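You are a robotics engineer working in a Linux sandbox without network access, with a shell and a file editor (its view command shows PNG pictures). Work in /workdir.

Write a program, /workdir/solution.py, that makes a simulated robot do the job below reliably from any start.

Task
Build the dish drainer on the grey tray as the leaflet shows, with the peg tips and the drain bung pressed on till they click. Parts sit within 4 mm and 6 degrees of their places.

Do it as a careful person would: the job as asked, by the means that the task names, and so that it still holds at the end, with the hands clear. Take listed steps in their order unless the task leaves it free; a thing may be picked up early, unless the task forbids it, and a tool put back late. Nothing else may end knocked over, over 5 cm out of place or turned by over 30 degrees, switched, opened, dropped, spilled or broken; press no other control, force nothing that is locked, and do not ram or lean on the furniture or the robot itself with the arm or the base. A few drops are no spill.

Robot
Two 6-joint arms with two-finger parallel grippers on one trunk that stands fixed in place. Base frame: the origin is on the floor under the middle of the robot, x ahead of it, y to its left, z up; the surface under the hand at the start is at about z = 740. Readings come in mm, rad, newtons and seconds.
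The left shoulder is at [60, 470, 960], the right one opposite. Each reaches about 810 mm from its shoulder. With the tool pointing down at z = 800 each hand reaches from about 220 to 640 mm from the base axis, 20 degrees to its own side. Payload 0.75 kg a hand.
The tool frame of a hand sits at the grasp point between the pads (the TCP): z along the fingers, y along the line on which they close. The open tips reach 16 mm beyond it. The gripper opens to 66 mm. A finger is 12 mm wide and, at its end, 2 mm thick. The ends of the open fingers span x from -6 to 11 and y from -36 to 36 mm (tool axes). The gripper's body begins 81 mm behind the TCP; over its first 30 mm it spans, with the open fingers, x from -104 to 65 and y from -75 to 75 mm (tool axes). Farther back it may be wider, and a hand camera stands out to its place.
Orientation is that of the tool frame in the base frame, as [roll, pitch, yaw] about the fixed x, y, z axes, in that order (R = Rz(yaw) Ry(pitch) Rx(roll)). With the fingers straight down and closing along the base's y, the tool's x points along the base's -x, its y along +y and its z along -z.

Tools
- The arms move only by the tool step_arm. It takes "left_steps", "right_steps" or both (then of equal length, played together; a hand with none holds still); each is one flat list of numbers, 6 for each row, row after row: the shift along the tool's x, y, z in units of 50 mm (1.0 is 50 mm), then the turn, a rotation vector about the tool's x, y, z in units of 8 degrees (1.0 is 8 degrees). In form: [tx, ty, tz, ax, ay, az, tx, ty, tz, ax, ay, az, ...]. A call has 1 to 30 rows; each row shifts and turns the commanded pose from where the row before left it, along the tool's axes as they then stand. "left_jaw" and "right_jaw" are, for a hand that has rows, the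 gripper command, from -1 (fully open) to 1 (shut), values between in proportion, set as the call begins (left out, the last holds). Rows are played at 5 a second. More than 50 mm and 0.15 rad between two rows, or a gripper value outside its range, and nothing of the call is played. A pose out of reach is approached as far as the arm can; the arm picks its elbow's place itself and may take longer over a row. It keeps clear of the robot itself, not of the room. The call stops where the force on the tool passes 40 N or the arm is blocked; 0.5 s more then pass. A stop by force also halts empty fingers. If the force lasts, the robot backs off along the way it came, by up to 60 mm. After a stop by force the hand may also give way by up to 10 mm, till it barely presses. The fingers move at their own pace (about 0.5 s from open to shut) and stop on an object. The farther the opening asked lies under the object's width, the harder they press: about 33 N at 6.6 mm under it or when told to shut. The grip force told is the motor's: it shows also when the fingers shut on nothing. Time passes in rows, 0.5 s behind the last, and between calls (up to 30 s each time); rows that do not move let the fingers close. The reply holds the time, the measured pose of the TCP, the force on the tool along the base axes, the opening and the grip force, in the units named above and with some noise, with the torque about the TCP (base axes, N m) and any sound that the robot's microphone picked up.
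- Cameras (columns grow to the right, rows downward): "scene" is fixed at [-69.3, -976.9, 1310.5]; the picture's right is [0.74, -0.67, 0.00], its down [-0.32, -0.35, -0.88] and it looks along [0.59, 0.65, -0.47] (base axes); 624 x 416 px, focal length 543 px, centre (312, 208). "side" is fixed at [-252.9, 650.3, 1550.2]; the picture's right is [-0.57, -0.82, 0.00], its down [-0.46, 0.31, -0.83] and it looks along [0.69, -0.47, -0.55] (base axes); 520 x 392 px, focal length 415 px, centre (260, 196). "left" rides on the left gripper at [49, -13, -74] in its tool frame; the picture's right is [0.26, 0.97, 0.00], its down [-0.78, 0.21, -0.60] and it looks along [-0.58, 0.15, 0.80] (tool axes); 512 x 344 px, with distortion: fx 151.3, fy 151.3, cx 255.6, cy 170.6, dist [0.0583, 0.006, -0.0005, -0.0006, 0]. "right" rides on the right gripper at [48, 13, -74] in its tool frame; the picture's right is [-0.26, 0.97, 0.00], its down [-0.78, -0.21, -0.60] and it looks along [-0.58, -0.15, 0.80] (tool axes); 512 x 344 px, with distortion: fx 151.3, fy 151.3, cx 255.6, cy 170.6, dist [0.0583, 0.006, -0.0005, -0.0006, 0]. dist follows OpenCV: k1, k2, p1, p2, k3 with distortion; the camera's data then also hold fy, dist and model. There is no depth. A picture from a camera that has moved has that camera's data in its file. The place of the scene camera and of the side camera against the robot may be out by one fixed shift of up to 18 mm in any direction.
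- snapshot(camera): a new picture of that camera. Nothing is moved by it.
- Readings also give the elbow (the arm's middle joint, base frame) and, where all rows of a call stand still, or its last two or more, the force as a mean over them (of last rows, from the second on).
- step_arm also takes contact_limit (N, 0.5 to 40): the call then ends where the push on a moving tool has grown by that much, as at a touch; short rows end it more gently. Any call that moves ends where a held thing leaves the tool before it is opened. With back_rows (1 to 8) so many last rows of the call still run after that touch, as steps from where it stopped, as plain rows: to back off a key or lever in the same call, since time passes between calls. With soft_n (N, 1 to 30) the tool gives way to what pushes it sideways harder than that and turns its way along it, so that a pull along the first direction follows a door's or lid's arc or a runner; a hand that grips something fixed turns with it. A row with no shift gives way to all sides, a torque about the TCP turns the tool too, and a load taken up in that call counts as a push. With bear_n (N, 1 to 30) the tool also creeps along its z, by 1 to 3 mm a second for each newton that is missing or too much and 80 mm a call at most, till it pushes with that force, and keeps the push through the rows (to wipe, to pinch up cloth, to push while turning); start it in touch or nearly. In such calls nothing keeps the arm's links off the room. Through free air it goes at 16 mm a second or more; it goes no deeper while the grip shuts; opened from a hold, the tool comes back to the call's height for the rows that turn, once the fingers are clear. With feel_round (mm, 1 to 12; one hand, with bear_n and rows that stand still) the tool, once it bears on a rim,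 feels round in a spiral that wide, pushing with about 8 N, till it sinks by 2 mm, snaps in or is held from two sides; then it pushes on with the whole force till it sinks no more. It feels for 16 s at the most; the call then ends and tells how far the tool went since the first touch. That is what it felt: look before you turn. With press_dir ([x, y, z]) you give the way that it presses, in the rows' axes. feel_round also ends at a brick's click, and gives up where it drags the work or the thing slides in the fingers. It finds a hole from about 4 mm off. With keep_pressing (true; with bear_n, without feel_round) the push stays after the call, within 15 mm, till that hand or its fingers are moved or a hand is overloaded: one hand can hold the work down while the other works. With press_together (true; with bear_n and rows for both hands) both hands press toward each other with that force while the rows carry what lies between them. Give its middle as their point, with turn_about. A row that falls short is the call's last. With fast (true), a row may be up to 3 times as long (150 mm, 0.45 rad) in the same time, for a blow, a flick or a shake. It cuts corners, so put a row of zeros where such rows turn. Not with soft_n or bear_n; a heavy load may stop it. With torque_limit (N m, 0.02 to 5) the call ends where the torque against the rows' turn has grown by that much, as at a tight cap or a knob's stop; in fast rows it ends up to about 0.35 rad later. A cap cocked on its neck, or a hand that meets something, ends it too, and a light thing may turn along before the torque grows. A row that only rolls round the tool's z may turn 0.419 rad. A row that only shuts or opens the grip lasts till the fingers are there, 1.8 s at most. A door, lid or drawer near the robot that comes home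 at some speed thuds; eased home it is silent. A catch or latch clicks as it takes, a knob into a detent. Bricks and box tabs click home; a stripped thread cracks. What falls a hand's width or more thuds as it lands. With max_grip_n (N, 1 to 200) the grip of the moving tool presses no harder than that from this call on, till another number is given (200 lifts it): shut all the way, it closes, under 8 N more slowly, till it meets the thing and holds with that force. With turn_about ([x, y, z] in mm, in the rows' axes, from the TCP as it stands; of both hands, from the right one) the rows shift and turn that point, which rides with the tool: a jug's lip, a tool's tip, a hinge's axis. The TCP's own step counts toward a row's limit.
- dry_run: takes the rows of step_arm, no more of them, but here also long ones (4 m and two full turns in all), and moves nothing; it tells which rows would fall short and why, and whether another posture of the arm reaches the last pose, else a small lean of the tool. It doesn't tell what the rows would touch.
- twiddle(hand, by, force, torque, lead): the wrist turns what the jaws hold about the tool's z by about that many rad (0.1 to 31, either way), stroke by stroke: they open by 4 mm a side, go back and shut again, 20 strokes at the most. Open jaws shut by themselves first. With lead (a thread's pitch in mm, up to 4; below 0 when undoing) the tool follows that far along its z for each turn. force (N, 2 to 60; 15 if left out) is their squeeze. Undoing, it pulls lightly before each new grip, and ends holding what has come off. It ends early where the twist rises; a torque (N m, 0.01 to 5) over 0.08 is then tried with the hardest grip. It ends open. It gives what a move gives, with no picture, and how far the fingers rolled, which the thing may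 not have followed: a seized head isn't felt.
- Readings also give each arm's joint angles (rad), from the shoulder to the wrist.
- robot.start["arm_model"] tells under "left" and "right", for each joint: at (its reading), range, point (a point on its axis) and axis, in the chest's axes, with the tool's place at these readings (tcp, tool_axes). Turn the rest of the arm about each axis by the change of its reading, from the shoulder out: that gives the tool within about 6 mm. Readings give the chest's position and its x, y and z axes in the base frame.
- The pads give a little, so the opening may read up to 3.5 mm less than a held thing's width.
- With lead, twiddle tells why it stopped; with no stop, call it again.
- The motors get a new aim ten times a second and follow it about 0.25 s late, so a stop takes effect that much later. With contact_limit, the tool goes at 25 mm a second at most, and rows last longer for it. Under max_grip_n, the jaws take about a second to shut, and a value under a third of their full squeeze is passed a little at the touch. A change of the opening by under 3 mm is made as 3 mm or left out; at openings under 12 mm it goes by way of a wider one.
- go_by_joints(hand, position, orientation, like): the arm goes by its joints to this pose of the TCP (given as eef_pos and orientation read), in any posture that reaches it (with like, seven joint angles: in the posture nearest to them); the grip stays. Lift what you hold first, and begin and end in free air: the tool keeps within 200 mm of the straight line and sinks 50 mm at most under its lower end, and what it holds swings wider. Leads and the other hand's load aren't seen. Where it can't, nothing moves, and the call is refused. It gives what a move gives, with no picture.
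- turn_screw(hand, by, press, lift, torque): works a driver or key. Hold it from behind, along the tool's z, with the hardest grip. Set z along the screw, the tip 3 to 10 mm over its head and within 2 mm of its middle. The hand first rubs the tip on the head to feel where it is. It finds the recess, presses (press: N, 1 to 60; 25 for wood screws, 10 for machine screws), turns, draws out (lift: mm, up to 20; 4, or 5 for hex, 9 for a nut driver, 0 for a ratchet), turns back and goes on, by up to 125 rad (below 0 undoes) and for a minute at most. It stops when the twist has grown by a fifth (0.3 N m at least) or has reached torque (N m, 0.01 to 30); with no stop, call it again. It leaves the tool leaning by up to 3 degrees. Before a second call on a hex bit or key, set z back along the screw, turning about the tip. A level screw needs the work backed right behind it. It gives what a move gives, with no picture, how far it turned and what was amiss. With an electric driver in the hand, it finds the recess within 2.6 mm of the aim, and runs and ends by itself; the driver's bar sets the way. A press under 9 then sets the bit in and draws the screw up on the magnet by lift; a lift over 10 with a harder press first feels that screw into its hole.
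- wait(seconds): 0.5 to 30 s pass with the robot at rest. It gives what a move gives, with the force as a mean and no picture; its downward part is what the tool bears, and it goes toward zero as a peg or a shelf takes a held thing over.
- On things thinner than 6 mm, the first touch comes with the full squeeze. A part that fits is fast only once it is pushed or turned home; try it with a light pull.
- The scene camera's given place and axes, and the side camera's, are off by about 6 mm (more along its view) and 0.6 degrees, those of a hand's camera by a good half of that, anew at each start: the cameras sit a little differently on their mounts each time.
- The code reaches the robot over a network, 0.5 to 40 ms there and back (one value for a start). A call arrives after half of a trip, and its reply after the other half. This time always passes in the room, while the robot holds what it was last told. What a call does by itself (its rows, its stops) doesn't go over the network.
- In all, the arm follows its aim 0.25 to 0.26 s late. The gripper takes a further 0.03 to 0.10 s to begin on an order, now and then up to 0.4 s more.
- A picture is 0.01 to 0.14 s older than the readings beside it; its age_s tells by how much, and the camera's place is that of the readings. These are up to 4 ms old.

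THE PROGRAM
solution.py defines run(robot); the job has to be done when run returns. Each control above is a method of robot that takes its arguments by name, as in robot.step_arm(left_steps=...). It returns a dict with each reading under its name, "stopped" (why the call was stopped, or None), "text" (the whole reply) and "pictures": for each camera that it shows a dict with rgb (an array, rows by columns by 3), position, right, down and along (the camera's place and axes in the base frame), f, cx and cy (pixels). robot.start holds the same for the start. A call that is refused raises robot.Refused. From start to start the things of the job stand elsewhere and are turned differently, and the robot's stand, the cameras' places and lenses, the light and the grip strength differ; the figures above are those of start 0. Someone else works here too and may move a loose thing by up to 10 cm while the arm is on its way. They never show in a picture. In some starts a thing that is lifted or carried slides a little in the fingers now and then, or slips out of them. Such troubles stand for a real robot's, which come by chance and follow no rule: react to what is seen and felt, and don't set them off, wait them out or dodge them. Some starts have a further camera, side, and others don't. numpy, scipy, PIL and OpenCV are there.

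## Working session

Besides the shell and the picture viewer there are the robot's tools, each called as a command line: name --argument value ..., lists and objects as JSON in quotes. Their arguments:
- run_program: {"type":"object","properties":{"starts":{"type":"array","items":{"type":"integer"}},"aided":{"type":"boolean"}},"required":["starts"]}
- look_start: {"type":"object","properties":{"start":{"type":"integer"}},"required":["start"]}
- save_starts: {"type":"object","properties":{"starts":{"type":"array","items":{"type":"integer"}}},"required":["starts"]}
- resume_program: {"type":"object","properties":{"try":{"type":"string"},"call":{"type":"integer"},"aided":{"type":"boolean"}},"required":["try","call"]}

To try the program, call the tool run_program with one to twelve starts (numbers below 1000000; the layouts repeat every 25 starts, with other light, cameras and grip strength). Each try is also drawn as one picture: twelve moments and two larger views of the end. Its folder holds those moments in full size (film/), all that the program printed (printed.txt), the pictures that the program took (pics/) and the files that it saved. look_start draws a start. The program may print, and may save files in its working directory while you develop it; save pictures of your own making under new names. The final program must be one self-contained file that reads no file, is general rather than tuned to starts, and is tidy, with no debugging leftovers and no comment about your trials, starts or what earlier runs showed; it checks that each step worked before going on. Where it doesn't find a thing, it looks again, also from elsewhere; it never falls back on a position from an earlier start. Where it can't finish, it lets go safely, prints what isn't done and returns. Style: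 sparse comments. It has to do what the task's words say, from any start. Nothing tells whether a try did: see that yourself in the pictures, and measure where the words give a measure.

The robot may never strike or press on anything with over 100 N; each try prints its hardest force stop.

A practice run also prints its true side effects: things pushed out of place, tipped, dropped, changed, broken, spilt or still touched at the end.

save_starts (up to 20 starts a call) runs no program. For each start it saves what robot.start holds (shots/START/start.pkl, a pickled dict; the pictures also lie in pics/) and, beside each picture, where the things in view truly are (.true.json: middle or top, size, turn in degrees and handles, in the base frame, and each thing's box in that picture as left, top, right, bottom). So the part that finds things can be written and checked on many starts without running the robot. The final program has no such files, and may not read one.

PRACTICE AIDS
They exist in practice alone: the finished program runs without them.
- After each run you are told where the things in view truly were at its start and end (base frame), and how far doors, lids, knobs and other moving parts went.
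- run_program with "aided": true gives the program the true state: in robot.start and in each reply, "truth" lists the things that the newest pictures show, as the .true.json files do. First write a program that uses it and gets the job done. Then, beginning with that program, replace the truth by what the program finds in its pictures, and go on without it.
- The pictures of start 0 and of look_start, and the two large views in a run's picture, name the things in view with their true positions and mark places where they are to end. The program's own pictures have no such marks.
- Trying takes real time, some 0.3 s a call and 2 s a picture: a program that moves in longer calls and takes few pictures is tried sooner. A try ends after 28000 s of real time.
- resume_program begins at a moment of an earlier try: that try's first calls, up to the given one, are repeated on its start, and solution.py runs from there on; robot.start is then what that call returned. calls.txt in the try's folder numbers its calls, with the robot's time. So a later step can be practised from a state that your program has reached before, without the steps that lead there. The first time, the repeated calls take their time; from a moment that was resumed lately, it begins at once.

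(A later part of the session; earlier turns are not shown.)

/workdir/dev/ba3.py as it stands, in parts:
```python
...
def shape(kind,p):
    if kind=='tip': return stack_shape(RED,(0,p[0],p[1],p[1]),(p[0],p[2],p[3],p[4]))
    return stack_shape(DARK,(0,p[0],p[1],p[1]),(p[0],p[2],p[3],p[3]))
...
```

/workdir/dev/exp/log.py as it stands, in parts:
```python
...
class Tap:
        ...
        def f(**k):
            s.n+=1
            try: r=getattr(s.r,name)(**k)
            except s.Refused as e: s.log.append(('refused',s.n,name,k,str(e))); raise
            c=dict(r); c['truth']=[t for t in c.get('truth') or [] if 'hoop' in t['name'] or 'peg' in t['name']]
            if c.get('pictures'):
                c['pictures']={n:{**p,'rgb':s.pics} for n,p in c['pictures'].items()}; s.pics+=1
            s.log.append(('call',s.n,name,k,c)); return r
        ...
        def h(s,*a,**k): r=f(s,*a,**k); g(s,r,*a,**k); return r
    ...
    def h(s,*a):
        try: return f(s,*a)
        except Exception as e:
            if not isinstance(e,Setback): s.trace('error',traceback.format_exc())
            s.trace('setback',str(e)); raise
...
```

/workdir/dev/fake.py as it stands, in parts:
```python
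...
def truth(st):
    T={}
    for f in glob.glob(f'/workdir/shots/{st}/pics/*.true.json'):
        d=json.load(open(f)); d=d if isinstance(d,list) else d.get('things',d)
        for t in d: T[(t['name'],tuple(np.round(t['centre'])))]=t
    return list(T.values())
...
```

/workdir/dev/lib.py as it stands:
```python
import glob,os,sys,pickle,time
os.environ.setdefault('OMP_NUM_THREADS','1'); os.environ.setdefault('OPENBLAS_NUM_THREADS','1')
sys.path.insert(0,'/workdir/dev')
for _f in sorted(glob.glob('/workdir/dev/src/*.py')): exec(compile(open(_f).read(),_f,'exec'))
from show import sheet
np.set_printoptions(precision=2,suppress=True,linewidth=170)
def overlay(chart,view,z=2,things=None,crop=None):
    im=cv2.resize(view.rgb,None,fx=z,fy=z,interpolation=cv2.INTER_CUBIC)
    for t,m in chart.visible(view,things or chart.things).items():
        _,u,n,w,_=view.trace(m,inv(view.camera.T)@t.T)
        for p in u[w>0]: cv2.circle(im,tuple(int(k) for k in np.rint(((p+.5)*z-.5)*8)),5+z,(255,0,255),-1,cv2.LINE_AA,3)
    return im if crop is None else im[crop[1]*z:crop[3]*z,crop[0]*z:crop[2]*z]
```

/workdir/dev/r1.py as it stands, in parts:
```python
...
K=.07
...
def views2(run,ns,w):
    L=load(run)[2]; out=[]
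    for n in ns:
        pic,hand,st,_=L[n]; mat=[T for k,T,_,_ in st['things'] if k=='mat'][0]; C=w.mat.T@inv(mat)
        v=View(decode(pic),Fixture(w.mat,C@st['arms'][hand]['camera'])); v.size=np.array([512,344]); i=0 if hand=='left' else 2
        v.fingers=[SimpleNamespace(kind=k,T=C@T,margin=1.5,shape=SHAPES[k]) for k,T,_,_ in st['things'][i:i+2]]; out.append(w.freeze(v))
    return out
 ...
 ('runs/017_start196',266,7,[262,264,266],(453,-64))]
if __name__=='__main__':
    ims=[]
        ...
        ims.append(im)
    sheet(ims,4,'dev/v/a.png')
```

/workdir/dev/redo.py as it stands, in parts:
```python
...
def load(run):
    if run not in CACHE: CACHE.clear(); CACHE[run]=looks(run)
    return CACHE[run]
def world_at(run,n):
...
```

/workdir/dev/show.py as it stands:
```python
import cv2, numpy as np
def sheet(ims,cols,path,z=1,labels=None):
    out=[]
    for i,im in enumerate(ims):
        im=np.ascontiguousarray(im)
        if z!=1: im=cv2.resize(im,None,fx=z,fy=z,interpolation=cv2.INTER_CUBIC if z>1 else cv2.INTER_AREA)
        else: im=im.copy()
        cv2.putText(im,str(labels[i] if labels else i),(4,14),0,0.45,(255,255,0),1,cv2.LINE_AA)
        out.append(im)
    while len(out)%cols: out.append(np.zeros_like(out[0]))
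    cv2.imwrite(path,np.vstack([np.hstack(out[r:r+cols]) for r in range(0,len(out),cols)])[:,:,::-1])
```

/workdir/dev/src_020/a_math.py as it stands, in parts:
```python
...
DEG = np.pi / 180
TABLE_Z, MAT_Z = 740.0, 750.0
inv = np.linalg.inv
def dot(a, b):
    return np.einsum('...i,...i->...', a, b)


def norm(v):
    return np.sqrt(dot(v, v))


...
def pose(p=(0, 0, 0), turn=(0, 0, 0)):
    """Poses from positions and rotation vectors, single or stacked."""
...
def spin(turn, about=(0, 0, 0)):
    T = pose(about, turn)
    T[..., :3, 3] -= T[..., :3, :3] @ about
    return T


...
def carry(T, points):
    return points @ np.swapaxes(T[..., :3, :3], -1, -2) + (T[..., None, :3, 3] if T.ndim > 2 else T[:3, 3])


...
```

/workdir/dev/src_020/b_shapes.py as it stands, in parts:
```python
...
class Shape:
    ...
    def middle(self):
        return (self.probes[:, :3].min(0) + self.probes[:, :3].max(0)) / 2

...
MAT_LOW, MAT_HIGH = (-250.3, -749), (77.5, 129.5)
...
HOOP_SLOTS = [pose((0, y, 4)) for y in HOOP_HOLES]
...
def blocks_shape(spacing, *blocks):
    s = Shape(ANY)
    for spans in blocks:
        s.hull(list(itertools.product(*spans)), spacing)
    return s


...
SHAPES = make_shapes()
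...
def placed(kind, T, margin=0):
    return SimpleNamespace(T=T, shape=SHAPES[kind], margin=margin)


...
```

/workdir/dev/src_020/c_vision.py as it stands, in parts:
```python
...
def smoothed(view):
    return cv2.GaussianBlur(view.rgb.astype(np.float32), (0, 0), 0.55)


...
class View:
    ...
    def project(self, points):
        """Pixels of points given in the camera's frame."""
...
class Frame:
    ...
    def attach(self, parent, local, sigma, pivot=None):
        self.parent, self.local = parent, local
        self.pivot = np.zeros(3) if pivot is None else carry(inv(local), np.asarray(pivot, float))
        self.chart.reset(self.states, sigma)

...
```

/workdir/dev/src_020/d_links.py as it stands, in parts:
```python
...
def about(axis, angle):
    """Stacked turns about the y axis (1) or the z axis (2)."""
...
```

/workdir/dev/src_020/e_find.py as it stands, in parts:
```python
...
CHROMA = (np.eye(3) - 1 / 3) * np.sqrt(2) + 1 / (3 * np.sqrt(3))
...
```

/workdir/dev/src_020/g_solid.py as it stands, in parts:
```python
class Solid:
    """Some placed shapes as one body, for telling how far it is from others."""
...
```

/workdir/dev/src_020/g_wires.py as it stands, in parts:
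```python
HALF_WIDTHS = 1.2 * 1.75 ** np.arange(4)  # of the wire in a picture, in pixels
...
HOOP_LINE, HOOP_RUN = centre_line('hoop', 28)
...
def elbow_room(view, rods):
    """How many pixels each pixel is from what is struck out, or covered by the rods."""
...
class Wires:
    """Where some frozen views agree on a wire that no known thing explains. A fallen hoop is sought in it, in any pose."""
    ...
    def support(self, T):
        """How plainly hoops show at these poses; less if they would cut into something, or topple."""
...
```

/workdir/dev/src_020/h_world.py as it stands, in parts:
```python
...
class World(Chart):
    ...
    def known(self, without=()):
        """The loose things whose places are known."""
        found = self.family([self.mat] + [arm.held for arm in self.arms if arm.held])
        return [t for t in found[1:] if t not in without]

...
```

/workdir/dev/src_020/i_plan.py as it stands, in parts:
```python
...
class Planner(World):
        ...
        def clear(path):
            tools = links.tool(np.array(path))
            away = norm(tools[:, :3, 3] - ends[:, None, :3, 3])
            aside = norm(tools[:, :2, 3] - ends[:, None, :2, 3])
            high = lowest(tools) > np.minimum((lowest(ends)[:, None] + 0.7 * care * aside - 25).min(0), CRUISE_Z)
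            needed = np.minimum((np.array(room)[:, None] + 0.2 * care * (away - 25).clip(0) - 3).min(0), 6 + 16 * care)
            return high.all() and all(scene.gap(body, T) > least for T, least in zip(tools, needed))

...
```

```bash
cd /workdir; cat > dev/d1.py <<'EOF'
from ov import *
for run in sorted(glob.glob(f'runs/{sys.argv[1]}_start*')):
    if len(sys.argv)>2 and run.split('start')[1] not in sys.argv[2:]: continue
    s,log=pickle.load(open(run+'/log.pkl','rb')); print(run); truth=[]; on=False; cpu=0
    for l in log:
        if l[0]=='call' and l[4].get('pictures'): truth=(truth+[l[4].get('truth') or []])[-7:]
        if l[0]!='note': continue
        if l[2]=='look': cpu=l[4]['cpu']
        if l[2]=='drop': on=True; print(l[1],'DROP',l[4],l[5].round(),f'cpu {cpu:.0f}')
        elif l[2]=='wires': sup=l[3]
        elif l[2]=='find' and on:
            c=carry(l[6],SHAPES[l[3]].middle); H=[t for tt in truth[::-1] for t in tt if l[3] in t['name']]
            t=min(H,key=lambda t:norm(c-t['centre'])) if H else None
            print(' ',l[1],'find',l[3],l[4],f'{l[5]:.2f} s{sup:.2f} v{l[7]}',c.round(),f'tilt {np.arccos(l[6][2,2])/DEG:.0f} nz {abs(l[6][2,1]):.2f}',*(['err',(c-t['centre']).round(),t['tilt']] if t else []))
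        elif l[2]=='plan' and on: print(' ',l[1],'plan',l[3],l[4]['arm'],f"{l[4]['cost']:.0f}",l[4]['tool'][:3,3].round(),'pass'*('passing' in l[4]),'stop'*('stop' in l[4]))
        elif l[2] in('setback','error') and on and 'slipped' not in l[3]: print(' ',l[1],'!!',l[3])
        elif l[2]=='released' and on: print(' ',l[1],'released')
EOF
python dev/d1.py 020
```

```text
runs/020_start200
200 DROP 6 [510. -80. 872.] cpu 128
  218 find hoop 6 0.80 s0.47 v7 [506. -47. 779.] tilt 90 nz 1.00 err [1. 1. 4.] 90
  230 find hoop 6 0.80 s0.59 v12 [506. -47. 780.] tilt 90 nz 1.00 err [1. 1. 5.] 90
  230 plan hoop right 8 [573.  -4. 850.]  
245 DROP 7 [486. -94. 922.] cpu 194
  263 find hoop 7 0.80 s0.38 v7 [520. -72. 781.] tilt 86 nz 1.00 err [1. 0. 6.] 83
  275 find hoop 7 0.80 s0.56 v12 [521. -71. 778.] tilt 83 nz 0.99 err [2. 1. 3.] 83
  275 plan hoop right 26 [514. -31. 797.] pass 
  308 plan hoop left 7 [318. -32. 998.] pass 
  326 plan hoop right 3 [ 408.   28. 1023.]  
  348 released
  348 plan hoop right 9 [564.  30. 848.]  
363 DROP 8 [528. -54. 898.] cpu 267
  382 find hoop 8 0.80 s0.40 v7 [541. -43. 778.] tilt 82 nz 0.99 err [2. 1. 2.] 83
  394 find hoop 8 0.80 s0.53 v12 [541. -43. 779.] tilt 83 nz 0.99 err [2. 1. 3.] 83
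  394 plan hoop left 14 [512.  68. 842.] pass 
411 DROP 9 [550.  65. 931.] cpu 312
  429 find hoop 9 0.26 s0.08 v7 [ 657. -139.  815.] tilt 119 nz 0.85 err [118. -95.  39.] 83
  463 find hoop 9 0.80 s0.24 v23 [556.  90. 821.] tilt 22 nz 0.37 err [ 0.  7. 13.] 24
  474 find hoop 9 0.80 s0.27 v28 [556.  89. 818.] tilt 21 nz 0.36 err [ 0.  6. 10.] 24
  474 plan hoop left 16 [568. 105. 863.] pass 
runs/020_start201
161 DROP 6 [ 548. -121.  927.] cpu 115
  179 find hoop 6 0.80 s0.48 v7 [ 507. -102.  772.] tilt 92 nz 0.95 err [ 0. -3.  4.] 90
  191 find hoop 6 0.80 s0.59 v12 [ 507. -102.  772.] tilt 91 nz 0.95 err [ 0. -3.  4.] 90
  191 plan hoop left 16 [461. -82. 782.] pass 
  223 find hoop 6 0.80 s0.49 v7 [ 499. -108.  772.] tilt 91 nz 0.94 err [ 0. -3.  3.] 90
  235 find hoop 6 0.80 s0.60 v12 [ 499. -109.  773.] tilt 91 nz 0.94 err [-0. -4.  4.] 90
  235 plan hoop right 17 [465. -78. 778.]  
  252 !! the hoop does not show where it should
  256 plan hoop right 14 [ 512. -240.  916.]  
  258 !! the hoop does not show where it should
  267 plan hoop left 16 [538.  82. 849.] pass 
  269 !! the hoop is not where it was
  286 find hoop 6 0.80 s0.62 v7 [ 474. -441.  756.] tilt 89 nz 1.00 err [-0. -3.  3.] 90
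  297 find hoop 6 0.80 s0.74 v12 [ 474. -441.  756.] tilt 91 nz 1.00 err [-0. -3.  3.] 90
  297 plan hoop left 16 [537. 116. 849.] pass 
310 DROP 8 [542. 114. 922.] cpu 285
  327 find hoop 8 1.26 s0.21 v7 [540. 116. 801.] tilt 0 nz 0.00 err [ 0. -2.  1.] 0
  327 plan hoop left 16 [495. 114. 842.] pass 
  359 plan hoop right 9 [319.  -9. 947.]  
  439 released
  439 plan hoop left 14 [535. 150. 848.] pass 
  469 plan hoop right 10 [345. -24. 947.]  
472 DROP 9 [ 468. -186.  932.] cpu 333
  491 find hoop 9 0.70 s0.21 v7 [ 616. -191.  807.] tilt 93 nz 0.37 err [98. 51.  6.] 0
  501 find hoop 9 0.80 s0.26 v12 [ 622. -190.  803.] tilt 163 nz 0.29 err [104.  52.   2.] 0
  501 plan hoop left 16 [487. 181. 817.] pass 
runs/020_start202
202 DROP 7 [504. -98. 919.] cpu 155
  220 find hoop 7 0.80 s0.51 v7 [505. -51. 781.] tilt 93 nz 1.00 err [5. 1. 6.] 90
  232 find hoop 7 0.80 s0.68 v12 [506. -52. 782.] tilt 92 nz 1.00 err [6. 0. 7.] 90
  232 plan hoop right 11 [567.  31. 851.]  
  312 released
  312 plan hoop left 13 [517.  71. 845.] pass 
329 DROP 9 [ 439.   54. 1009.] cpu 240
  348 find hoop 9 0.80 s0.49 v7 [384.  84. 769.] tilt 91 nz 0.97 err [6. 0. 5.] 90
  361 find hoop 9 0.80 s0.64 v12 [384.  84. 769.] tilt 89 nz 0.97 err [6. 0. 5.] 90
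  361 plan hoop left 12 [385. 135. 778.] pass 
  387 !! a move was stopped
  393 plan hoop left 17 [ 345.  -28. 1106.] pass 
  416 plan hoop right 17 [326.  -9. 948.]  
  528 !! the hoop did not go in
runs/020_start203
210 DROP 7 [538. -62. 890.] cpu 139
  229 find hoop 7 0.80 s0.42 v7 [530. -62. 796.] tilt 2 nz 0.03 err [ 3. -4. -0.] 0
  241 find hoop 7 0.80 s0.51 v12 [530. -62. 797.] tilt 2 nz 0.03 err [ 3. -4.  1.] 0
  241 plan hoop right 4 [539. -64. 845.]  
  279 released
  279 plan hoop right 7 [558.  25. 849.]  
294 DROP 8 [546. -69. 894.] cpu 212
  313 find hoop 8 0.80 s0.59 v7 [538. -36. 778.] tilt 90 nz 1.00 err [ 4. -3.  3.] 90
  326 find hoop 8 0.80 s0.69 v12 [538. -37. 778.] tilt 90 nz 1.00 err [ 4. -4.  3.] 90
  326 plan hoop left 13 [515.  64. 842.] pass 
343 DROP 9 [ 522.   69. 1032.] cpu 263
  361 find hoop 9 0.80 s0.41 v7 [525.  71. 816.] tilt 3 nz 0.02 err [ 3. -2. -2.] 0
  373 find hoop 9 0.80 s0.57 v12 [526.  71. 817.] tilt 1 nz 0.01 err [ 4. -2. -1.] 0
  373 plan hoop right 9 [533.  66. 865.]  
  384 !! the grip missed the hoop
  405 find hoop 9 0.80 s0.40 v7 [525.  85. 815.] tilt 53 nz 0.75 err [ 4. -4.  1.] 56
  417 find hoop 9 0.80 s0.48 v12 [525.  86. 815.] tilt 54 nz 0.75 err [ 4. -3.  1.] 56
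  417 plan hoop left 14 [485. 122. 812.] pass 
  453 plan hoop right 3 [313.   6. 953.]  
runs/020_start205
208 DROP 7 [549. -22. 847.] cpu 155
  226 find hoop 7 0.80 s0.31 v7 [554.  -2. 778.] tilt 91 nz 1.00 err [-1. -0.  3.] 90
  238 find hoop 7 0.80 s0.47 v12 [554.  -2. 776.] tilt 88 nz 1.00 err [-1. -0.  1.] 90
  238 plan hoop right 8 [562.  29. 847.]  
255 DROP 8 [527. -51. 897.] cpu 220
  273 find hoop 8 0.80 s0.52 v7 [523. -42. 778.] tilt 82 nz 0.99 err [ 0. -0.  2.] 83
  285 find hoop 8 0.80 s0.62 v12 [523. -43. 779.] tilt 85 nz 1.00 err [ 0. -1.  3.] 83
  291 find tray 15 0.96 s0.62 v3 [ 471. -260.  762.] tilt 1 nz 0.01
  291 plan hoop left 16 [510.  67. 841.] pass 
308 DROP 9 [553.  61. 902.] cpu 271
  328 find hoop 9 0.80 s0.42 v7 [561.  62. 815.] tilt 3 nz 0.02 err [-0.  0. -3.] 0
  341 find hoop 9 0.80 s0.56 v12 [560.  63. 816.] tilt 2 nz 0.03 err [-1.  1. -2.] 0
  341 plan hoop left 12 [514.  63. 857.] pass 
  345 !! the hoop is not where it was
  364 find hoop 8 0.80 s0.47 v7 [523. -44. 777.] tilt 82 nz 0.99 err [-0. -2.  1.] 83
  376 find hoop 8 0.80 s0.62 v12 [523. -42. 778.] tilt 83 nz 0.99 err [ 0. -0.  2.] 83
  376 plan hoop right 31 [494.  -7. 797.] pass 
  388 !! the grip missed the hoop
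  409 find hoop 7 0.80 s0.51 v7 [523. -41. 778.] tilt 84 nz 0.99 err [ 0. -1.  1.] 84
  421 find hoop 7 0.80 s0.60 v12 [523. -42. 777.] tilt 84 nz 0.99 err [-0. -2.  0.] 84
  438 find hoop 8 0.80 s0.33 v7 [554.  -2. 776.] tilt 91 nz 1.00 err [-1. -1.  1.] 90
  451 find hoop 8 0.80 s0.48 v12 [553.  -2. 776.] tilt 90 nz 1.00 err [-2. -1.  1.] 90
  451 plan hoop left 13 [516.  62. 857.] pass 
runs/020_start206
174 DROP 6 [548. -24. 843.] cpu 112
  191 find hoop 6 0.63 s0.19 v7 [ 606. -121.  810.] tilt 89 nz 0.21 err [  1. -99.  45.] 122
  203 find hoop 6 0.79 s0.24 v12 [ 592. -115.  811.] tilt 90 nz 0.07 err [-13. -93.  46.] 122
  203 plan hoop right 16 [ 588. -131.  864.] pass 
  212 !! the grip missed the hoop
  230 find hoop 6 0.65 s0.19 v7 [ 584. -115.  814.] tilt 106 nz 0.24 err [-21. -93.  49.] 122
  242 find hoop 6 0.79 s0.24 v12 [ 609. -127.  809.] tilt 93 nz 0.22 err [   4. -105.   44.] 122
  242 plan hoop right 17 [ 621. -144.  860.] pass 
  244 !! the hoop is not where it was
  262 find hoop 6 0.69 s0.21 v7 [ 598. -114.  812.] tilt 81 nz 0.04 err [ -7. -92.  47.] 122
  274 find hoop 6 0.80 s0.25 v12 [ 585. -125.  806.] tilt 87 nz 0.27 err [ -20. -103.   41.] 122
  274 plan hoop right 18 [ 566. -116.  857.] pass 
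  277 !! the hoop is not where it was
  295 find hoop 6 0.75 s0.23 v7 [ 587. -119.  809.] tilt 86 nz 0.21 err [-18. -97.  44.] 122
  306 find hoop 6 0.80 s0.25 v12 [ 593. -126.  810.] tilt 92 nz 0.11 err [ -12. -104.   45.] 122
  306 plan hoop left 16 [494. 146. 849.]  
324 DROP 7 [544.  47. 933.] cpu 293
  341 find hoop 7 0.80 s0.53 v7 [482.  82. 775.] tilt 88 nz 0.99 err [2. 2. 4.] 88
  354 find hoop 7 0.80 s0.69 v12 [482.  81. 774.] tilt 89 nz 0.99 err [2. 1. 3.] 88
  354 plan hoop right 12 [431.  82. 781.]  
  356 !! the hoop is not where it was
  375 find hoop 6 0.70 s0.21 v7 [ 608. -116.  808.] tilt 89 nz 0.25 err [  2. -94.  43.] 121
  386 find hoop 6 0.77 s0.23 v12 [ 590. -112.  811.] tilt 91 nz 0.14 err [-16. -90.  46.] 121
  386 plan hoop right 12 [431.  82. 781.]  
runs/020_start207
170 DROP 6 [ 472. -116.  928.] cpu 118
  188 find hoop 6 0.80 s0.33 v7 [489. -91. 775.] tilt 84 nz 0.99 err [5. 3. 5.] 83
  199 find hoop 6 0.80 s0.45 v12 [489. -91. 774.] tilt 82 nz 0.99 err [5. 3. 4.] 83
  199 plan hoop left 22 [439. -75. 781.] pass 
  231 plan hoop right 3 [ 320.   30. 1020.]  
  254 released
  254 plan hoop right 6 [559.  -1. 849.]  
269 DROP 7 [538. -62. 885.] cpu 205
  288 find hoop 7 0.80 s0.55 v7 [530. -35. 779.] tilt 91 nz 1.00 err [6. 4. 4.] 90
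  300 find hoop 7 0.80 s0.66 v12 [530. -36. 780.] tilt 90 nz 1.00 err [6. 3. 5.] 90
  300 plan hoop right 10 [567.  33. 848.]  
  331 released
  331 plan hoop left 11 [516.  71. 842.] pass 
348 DROP 9 [561.  70. 848.] cpu 269
  367 find hoop 9 0.93 s0.20 v7 [561.  73. 800.] tilt 2 nz 0.03 err [5. 4. 0.] 3
  367 plan hoop left 13 [510.  74. 816.] pass 
  399 plan hoop right 5 [314.   4. 964.]  
  419 released
  419 plan hoop left 11 [516. 105. 842.] pass 
436 DROP 10 [564.  96. 900.] cpu 312
  455 find hoop 10 0.80 s0.49 v7 [570.  96. 817.] tilt 0 nz 0.00 err [ 5.  4. -1.] 0
  467 find hoop 10 0.80 s0.64 v12 [569.  96. 817.] tilt 1 nz 0.02 err [ 4.  4. -1.] 0
  467 plan hoop left 11 [523.  96. 857.] pass 
runs/020_start211
205 DROP 6 [571.  64. 864.] cpu 127
  225 find hoop 6 0.80 s0.42 v7 [581.  93. 777.] tilt 90 nz 1.00 err [-5. -4.  2.] 90
  237 find hoop 6 0.80 s0.59 v12 [582.  95. 777.] tilt 90 nz 1.00 err [-4. -2.  2.] 90
  237 plan hoop left 29 [562. 139. 792.] pass 
  274 find hoop 6 0.80 s0.40 v7 [580. 120. 775.] tilt 87 nz 1.00 err [-4. -2.  0.] 90
  286 find hoop 6 0.80 s0.45 v12 [580. 120. 776.] tilt 90 nz 1.00 err [-4. -2.  1.] 90
  286 plan hoop left 19 [566. 144. 841.] pass 
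  290 !! the holder is not where it was
  298 find holder 5 1.07 s0.45 v3 [546. 202. 761.] tilt 0 nz 0.00
  298 plan hoop left 19 [535. 186. 817.] pass 
  315 !! the hoop is caught
  325 find holder 5 1.11 s0.45 v3 [546. 206. 761.] tilt 0 nz 0.00
  325 plan hoop left 18 [533. 191. 816.] pass 
342 DROP 8 [366.  -5. 976.] cpu 248
  359 find hoop 8 0.22 s0.06 v7 [ 648. -131.  800.] tilt 1 nz 0.01 err [ 82. -50.  34.] 0
  393 find hoop 8 0.53 s0.09 v23 [ 644. -134.  800.] tilt 1 nz 0.01 err [80. 44. 34.] 0
  406 find hoop 8 0.30 s0.07 v28 [ 644. -134.  799.] tilt 2 nz 0.03 err [80. 44. 33.] 0
  406 find hoop 8 0.40 s0.12 v28 [ 723. -144.  811.] tilt 94 nz 0.45 err [159.  34.  45.] 0
  417 find hoop 8 0.71 s0.21 v33 [ 748. -148.  816.] tilt 90 nz 0.02 err [184.  30.  50.] 0
  417 plan hoop right 34 [ 742. -163.  867.] pass 
runs/020_start212
164 DROP 6 [451. -86. 899.] cpu 120
  183 find hoop 6 0.80 s0.36 v7 [ 448. -119.  780.] tilt 79 nz 0.98 err [-2.  4.  4.] 81
  195 find hoop 6 0.80 s0.47 v12 [ 448. -118.  781.] tilt 80 nz 0.98 err [-2.  5.  5.] 81
  195 plan hoop right 11 [ 459. -165.  794.]  
  229 released
  229 plan hoop right 4 [507.  -7. 849.]  
244 DROP 7 [492. -22. 856.] cpu 191
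  262 find hoop 7 0.80 s0.39 v7 [495.  -8. 778.] tilt 89 nz 1.00 err [-4.  5.  3.] 90
  274 find hoop 7 0.80 s0.46 v12 [495.  -8. 779.] tilt 90 nz 1.00 err [-4.  5.  4.] 90
  274 plan hoop right 6 [507.  26. 849.]  
292 DROP 8 [ 385. -172.  874.] cpu 240
  308 find hoop 8 0.80 s0.36 v7 [ 397. -133.  809.] tilt 24 nz 0.33 err [-3.  5.  1.] 24
  319 find hoop 8 0.80 s0.46 v12 [ 397. -133.  808.] tilt 22 nz 0.34 err [-3.  5.  0.] 24
  319 plan hoop right 5 [ 409. -155.  851.]  
  351 released
  351 plan hoop right 7 [507.  60. 848.]  
368 DROP 9 [502.  16. 869.] cpu 292
  387 find hoop 9 0.80 s0.36 v7 [508.  54. 779.] tilt 93 nz 1.00 err [-4.  4.  1.] 93
  399 find hoop 9 0.80 s0.51 v12 [509.  54. 779.] tilt 91 nz 1.00 err [-3.  4.  1.] 93
  399 plan hoop right 11 [497.  94. 848.]  
418 DROP 10 [509.  79. 851.] cpu 336
  436 find hoop 10 0.80 s0.31 v7 [499.  97. 781.] tilt 90 nz 1.00 err [-3.  4.  3.] 90
  447 find hoop 10 0.80 s0.43 v12 [498.  97. 781.] tilt 89 nz 1.00 err [-4.  4.  3.] 90
  447 plan hoop left 18 [522. 136. 798.] pass 
runs/020_start214
291 DROP 6 [ 418. -142.  849.] cpu 287
  310 find hoop 6 0.74 s0.17 v7 [ 418. -142.  804.] tilt 1 nz 0.02 err [-3.  0.  3.] 0
  321 find hoop 6 1.10 s0.23 v12 [ 418. -142.  803.] tilt 0 nz 0.00 err [-3.  0.  2.] 0
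  321 plan hoop right 5 [531.  -7. 850.]  
336 DROP 7 [526. -26. 850.] cpu 330
  354 find hoop 7 0.80 s0.49 v7 [517.  -9. 779.] tilt 91 nz 1.00 err [-5. -0.  4.] 90
  366 find hoop 7 0.80 s0.61 v12 [518.  -9. 779.] tilt 90 nz 1.00 err [-4. -0.  4.] 90
  366 plan hoop right 7 [530.  28. 850.]  
runs/020_start219
245 DROP 6 [445.  46. 923.] cpu 180
  265 find hoop 6 0.80 s0.41 v7 [483.  84. 778.] tilt 86 nz 0.99 err [ 6. -7.  5.] 87
  277 find hoop 6 0.80 s0.55 v12 [484.  85. 777.] tilt 88 nz 1.00 err [ 7. -6.  4.] 87
  277 plan hoop left 17 [528.  84. 792.] pass 
  289 !! the grip missed the hoop
  308 find hoop 6 0.80 s0.32 v7 [483.  86. 778.] tilt 88 nz 1.00 err [ 6. -5.  5.] 87
  320 find hoop 6 0.80 s0.50 v12 [483.  85. 777.] tilt 86 nz 0.99 err [ 6. -6.  4.] 87
  320 plan hoop left 18 [527.  85. 793.] pass 
  354 plan hoop right 3 [ 355.  -45. 1008.]  
  399 released
  399 plan hoop left 12 [540. 140. 847.] pass 
  434 plan hoop right 2 [325.  41. 991.]  
437 DROP 7 [481. -96. 922.] cpu 297
  455 find hoop 7 0.99 s0.09 v7 [479. -96. 802.] tilt 2 nz 0.04 err [ 3. -5.  1.] 3
  455 plan hoop left 13 [512. 177. 817.]  
  501 released
  501 plan hoop left 9 [570. 208. 849.]  
runs/020_start223
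232 DROP 6 [418. -66. 914.] cpu 204
  250 find hoop 6 0.80 s0.26 v7 [394. -31. 764.] tilt 93 nz 0.98 err [-13.  -4.   3.] 95
  262 find hoop 6 0.80 s0.38 v12 [397. -29. 764.] tilt 93 nz 1.00 err [-10.  -2.   3.] 95
  262 plan hoop left 15 [363.   3. 775.] pass 
  274 !! the grip missed the hoop
  293 find hoop 6 0.80 s0.29 v7 [396. -28. 765.] tilt 94 nz 0.99 err [-10.  -2.   4.] 94
  305 find hoop 6 0.80 s0.35 v12 [397. -28. 764.] tilt 92 nz 1.00 err [-9. -2.  3.] 94
  305 plan hoop left 17 [361.   4. 774.] pass 
  317 !! the grip missed the hoop
  338 find hoop 6 0.80 s0.28 v7 [395. -25. 765.] tilt 97 nz 0.98 err [-10.   0.   4.] 94
  350 find hoop 6 0.80 s0.38 v12 [397. -28. 764.] tilt 91 nz 0.99 err [-8. -3.  3.] 94
  350 plan hoop left 14 [545.  97. 818.] pass 
367 DROP 7 [585.  90. 930.] cpu 341
  386 find hoop 7 0.80 s0.49 v7 [585.  91. 817.] tilt 3 nz 0.02 err [-9. -3. -1.] 0
  398 find hoop 7 0.80 s0.60 v12 [586.  92. 817.] tilt 2 nz 0.03 err [-8. -2. -1.] 0
  398 plan hoop left 11 [541.  93. 860.] pass 
```

```bash
cd /workdir; cat > dev/r4.py <<'EOF'
from redo import *
from r1 import views2
os.chdir('/workdir')
def finds(run):
    s,log,L=load(run); out=[]; truth=[]
    for l in log:
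        if l[0]=='call' and l[4].get('pictures'): truth=(truth+[l[4].get('truth') or []])[-7:]
        if l[0]=='note' and l[2]=='find' and l[3]=='hoop': out.append((l[1],l[4],l[6],l[7],[t for tt in truth[::-1] for t in tt if 'hoop' in t['name'] and 'rail' not in t['name']]))
    return out
def case(run,n):
    n,i,T,count,H=[f for f in finds(run) if f[0]==n][0]; L=load(run)[2]
    w=world_at(run,n); t=w.things[i]; t.lost=True; w.handled={'hoop'}
    for a in w.arms: a.held=None
    t.attach(w.mat,inv(w.mat.T)@t.T,[1]*6); ns=[k for k in L if k<=n][-count:]
    w.sockets=[('hoop',w.holder,S) for S in HOOP_SLOTS]
    C=np.array([h['centre'] for h in H]); K=np.array([middle(k) for k in w.known([t]) if k.kind=='hoop'])
    D=K[:,None]-C; j=norm(D).argmin(1); off=np.median(D[np.arange(len(K)),j],0); off[2]=0
    free=[h for h in H if norm(K-off-h['centre']).min()>7]
    return w,t,views2(run,ns,w),T,(np.array(free[0]['centre'])+off,free[0]['tilt']) if free else (np.zeros(3),0)
if __name__=='__main__':
    ims=[]
    for a in sys.argv[1:]:
        r,n=a.split(':'); w,t,V,T,(c,tilt)=case('runs/'+r.replace('_','_start'),int(n)); print(a,c.round(),tilt)
        rods=Solid(k for k in w.known([t]) if not k.shape.hulls)
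        for v in V[:7]:
            im=v.rgb.copy(); room=elbow_room(v,rods); im[room==0]=im[room==0]*[.8,.6,1]
            u=v.project(carry(inv(v.camera.T),c)); u=np.clip(u.astype(int),70,v.size-71); im=cv2.resize(im[u[1]-70:u[1]+70,u[0]-70:u[0]+70],None,fx=2,fy=2,interpolation=cv2.INTER_CUBIC); ims.append(im)
    sheet(ims,7,'dev/v/a.png')
EOF
python dev/r4.py 020_200:429 020_201:491 020_206:191 020_223:250
```

```text
020_200:429 [557.  84. 808.] 24
020_201:491 [ 357. -297.  767.] 90
020_206:191 [605. -21. 765.] 122
020_223:250 [396. -29. 761.] 95
```

View /workdir/dev/v/a.png

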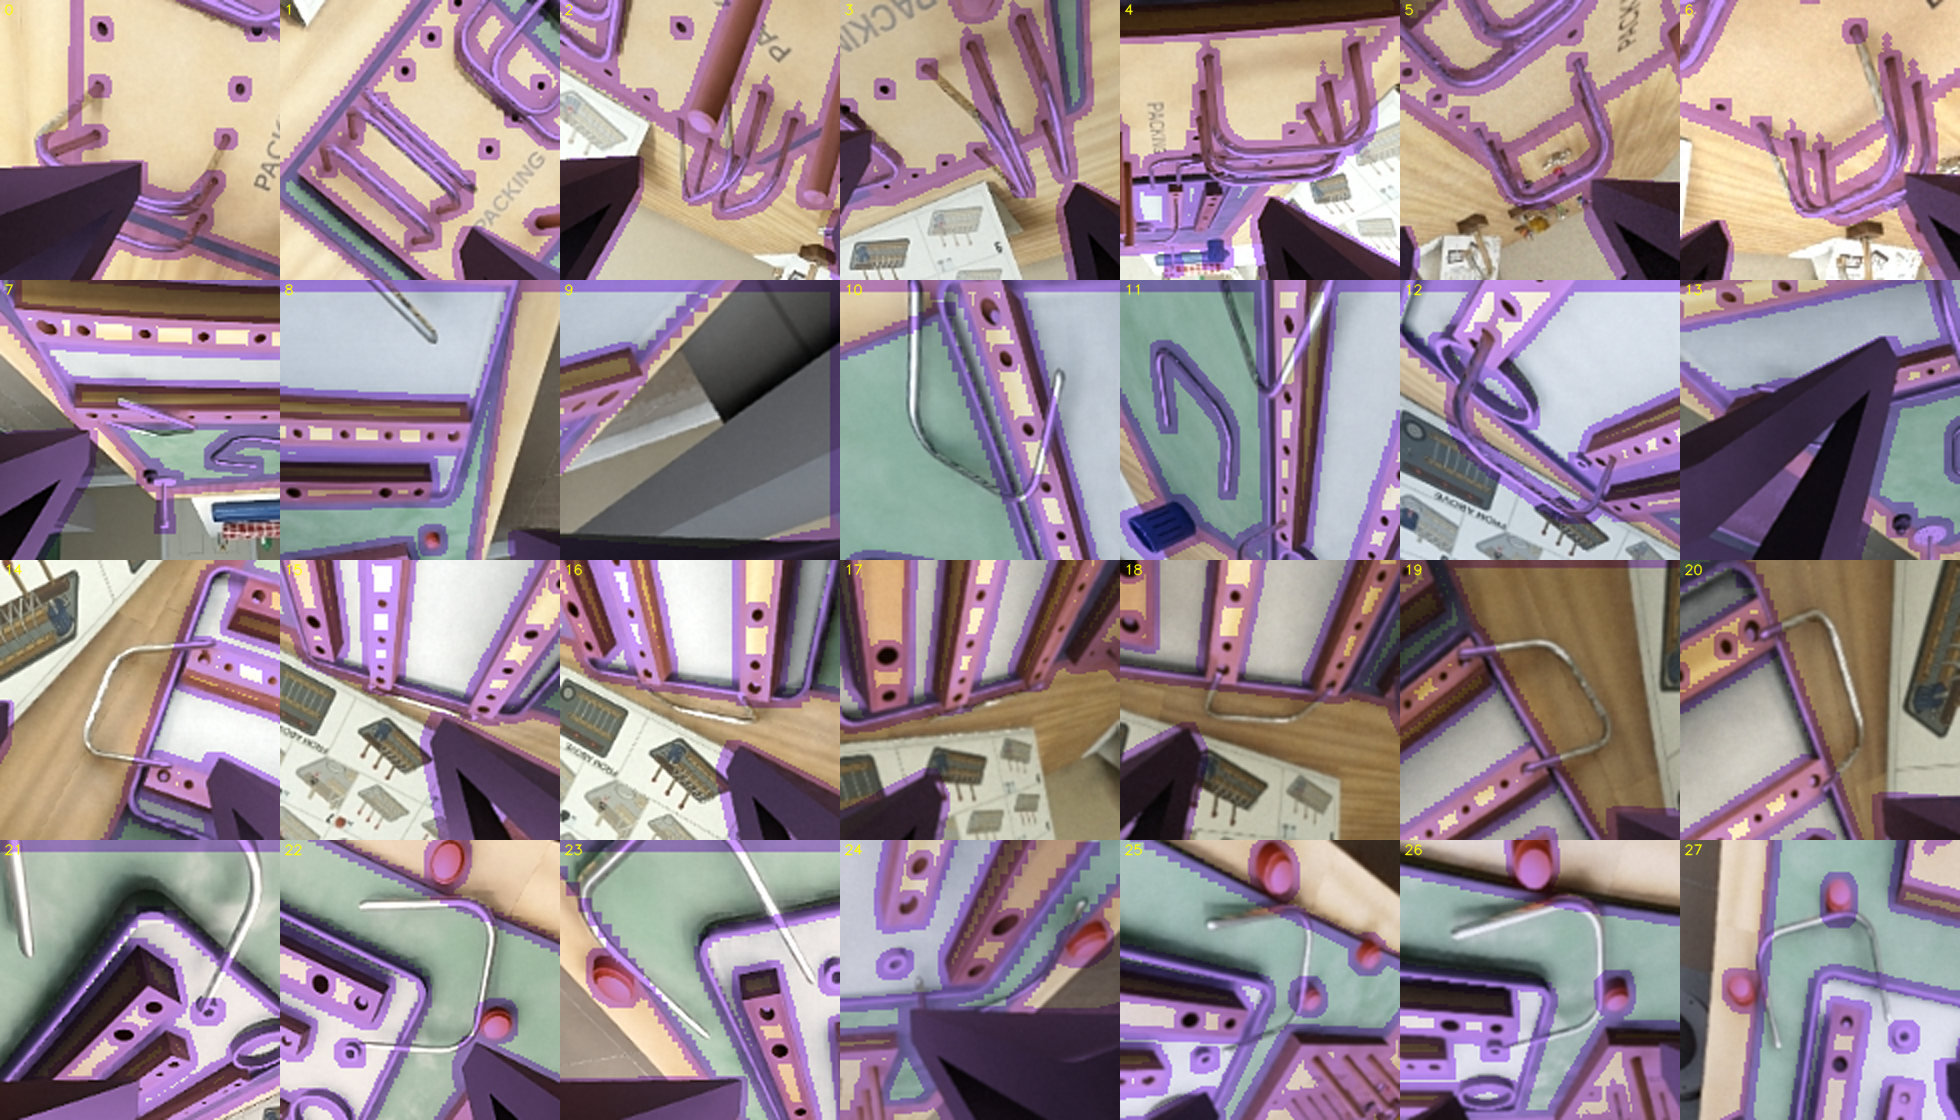

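```bash
cd /workdir; cat > dev/r5.py <<'EOF'
from r4 import *
import lib
SHAPES['table']=blocks_shape(1e4, ((-330, 600), (-1200, 1200), (-60, TABLE_Z - MAT_Z)), (*zip(MAT_LOW, MAT_HIGH), (-20, 0)))
def raw(view):
    grid = np.float32(np.dstack(np.meshgrid(*map(np.arange, view.clear.shape[::-1]))))
    def beside(image, shift):
        return [cv2.remap(image, grid + np.float32(side * shift), None, cv2.INTER_LINEAR, borderMode=cv2.BORDER_REPLICATE) for side in (1, -1)]
    stack = np.zeros((4, 9) + view.clear.shape, np.float32)
    for layers, half in zip(stack, HALF_WIDTHS):
        soft = cv2.GaussianBlur(np.log(smoothed(view) + 40) @ CHROMA.astype(np.float32), (0, 0), 0.4 * half)
        for layer, (along, across) in zip(layers, about(2, np.arange(8) * -np.pi / 8)[:, :2, :2]):
            ridge = np.sqrt(np.maximum(dot(*(soft - side for side in beside(soft, (1.3 * half + 1) * across))), 0))
            layer[:] = (ridge + np.minimum(*beside(ridge, (half + 1) * along))) / 2
        layers[8] = layers.max(0)
    return stack
def local(im,clear,s):
    c=np.float32(clear); return cv2.GaussianBlur(im*c,(0,0),s)/(cv2.GaussianBlur(c,(0,0),s)+.05)
def norm_by(stack,view,mode):
    out=np.zeros(stack.shape,np.uint8)
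    for o,layers,half in zip(out,stack,HALF_WIDTHS):
        s=2*half+4
        if mode[0]=='p': v=layers/np.hypot(layers,.07)
        elif mode[0]=='d': v=layers/np.hypot(layers,mode[1]+mode[2]*local(layers[8],view.clear,s))
        elif mode[0]=='s':
            v=layers/np.hypot(layers,.07); m=local(v[8],view.clear,s); v=v*np.clip((mode[1]-m)/mode[2],0,1)
        o[:]=255*v
    return out
def climb(m,T,rng,n=30,steps=(2,1)):
    T=np.array([T]*n); values=m.support(T)
    for step in steps:
        for _ in range(20):
            shift, turn = rng.normal(size=(2, len(T), 3)) * step * rng.random((len(T), 1))
            tried = pose(shift) @ T @ spin(turn / 40, HOOP_LINE.mean(0)); new = m.support(tried)
            T[new > values], values = tried[new > values], np.maximum(new, values)
    return T[values.argmax()],values.max()
MODES=[('p',),('d',.04,1),('d',.03,1.5),('d',.02,2.5),('s',.9,.4),('s',.8,.4),('s',1,.6)]
A='020_206:191 020_206:274 020_201:501 020_211:417 020_200:429 020_211:406'.split(); B='020_200:474 020_223:250 020_205:226 020_212:436 020_207:188 020_212:308 020_219:308'.split()
for a in (A,B)[int(sys.argv[1])]:
    r,n=a.split(':'); w,t,V,T,(c,tilt)=case('runs/'+r.replace('_','_start'),int(n)); V=V[-12:]
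    known=w.known([t]); others=Solid(known+[placed('table',w.mat.T),placed('rim',w.tray.T)])
    lib.ridges=raw; m=Wires(V,known,others); R=m.views; res=[]
    for mode in MODES:
        m.views=[(v,room,norm_by(st,v,mode)) for v,room,st in R]; res.append(climb(m,T,w.random)[1])
    print(a,np.array(res),flush=True)
EOF
python dev/r5.py 0 > /tmp/a0 2>&1 & python dev/r5.py 1 > /tmp/a1 2>&1; wait; cat /tmp/a0 /tmp/a1
```

```text
020_206:191 [0.21 0.18 0.17 0.14 0.2  0.18 0.19]
020_206:274 [0.27 0.23 0.22 0.18 0.26 0.24 0.25]
020_201:501 [0.27 0.25 0.24 0.21 0.27 0.26 0.26]
020_211:417 [0.16 0.13 0.1  0.07 0.12 0.05 0.08]
020_200:429 [0.06 0.04 0.03 0.02 0.04 0.03 0.04]
020_211:406 [0.06 0.03 0.03 0.02 0.05 0.03 0.05]
020_200:474 [0.14 0.14 0.13 0.11 0.15 0.14 0.14]
020_223:250 [0.29 0.26 0.24 0.19 0.28 0.26 0.27]
020_205:226 [0.32 0.31 0.3  0.26 0.32 0.31 0.31]
020_212:436 [0.32 0.28 0.26 0.2  0.29 0.26 0.27]
020_207:188 [0.35 0.32 0.3  0.25 0.34 0.29 0.31]
020_212:308 [0.37 0.35 0.33 0.29 0.37 0.34 0.35]
020_219:308 [0.33 0.31 0.3  0.25 0.33 0.33 0.33]
```

```bash
cd /workdir; cat > dev/r6.py <<'EOF'
from r4 import *
ims=[]
for a in sys.argv[1:]:
    r,n=a.split(':'); w,t,V,T,(c,tilt)=case('runs/'+r.replace('_','_start'),int(n)); print(a,carry(inv(w.mat.T)@T,HOOP_LINE[::4]).round().tolist())
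    for v in V[-7:]:
        P=v.project(carry(inv(v.camera.T)@T,HOOP_LINE)); u=np.clip(P.mean(0).astype(int),70,v.size-71); im=cv2.resize(v.rgb[u[1]-70:u[1]+70,u[0]-70:u[0]+70],None,fx=2,fy=2,interpolation=cv2.INTER_CUBIC)
        for p in (P-u+70.5)*2: cv2.circle(im,tuple(p.astype(int).tolist()),1,(255,0,255),-1)
        ims.append(im)
sheet(ims,7,'dev/v/a.png')
EOF
python dev/r6.py 020_206:274 020_201:501 020_211:417; python - <<'EOF'
import json,glob
for k in (0,1,6,11):
    d=json.load(open(f'/workdir/shots/{k}/pics/000_scene.true.json')); print([t['name'] for t in d['things']][15:])
EOF
```

```text
020_206:274 [[95.0, -362.0, 8.0], [93.0, -327.0, 9.0], [89.0, -293.0, 15.0], [79.0, -283.0, 45.0], [70.0, -286.0, 79.0], [65.0, -307.0, 102.0], [67.0, -343.0, 101.0]]
020_201:501 [[69.0, -279.0, 93.0], [79.0, -278.0, 59.0], [89.0, -282.0, 26.0], [86.0, -312.0, 13.0], [78.0, -347.0, 11.0], [67.0, -371.0, 28.0], [56.0, -372.0, 61.0]]
020_211:417 [[125.0, -311.0, 115.0], [125.0, -346.0, 115.0], [125.0, -381.0, 111.0], [126.0, -392.0, 80.0], [127.0, -392.0, 45.0], [127.0, -372.0, 20.0], [127.0, -337.0, 19.0]]
['peg tip']
['peg tip']
['peg tip']
['peg tip']
```

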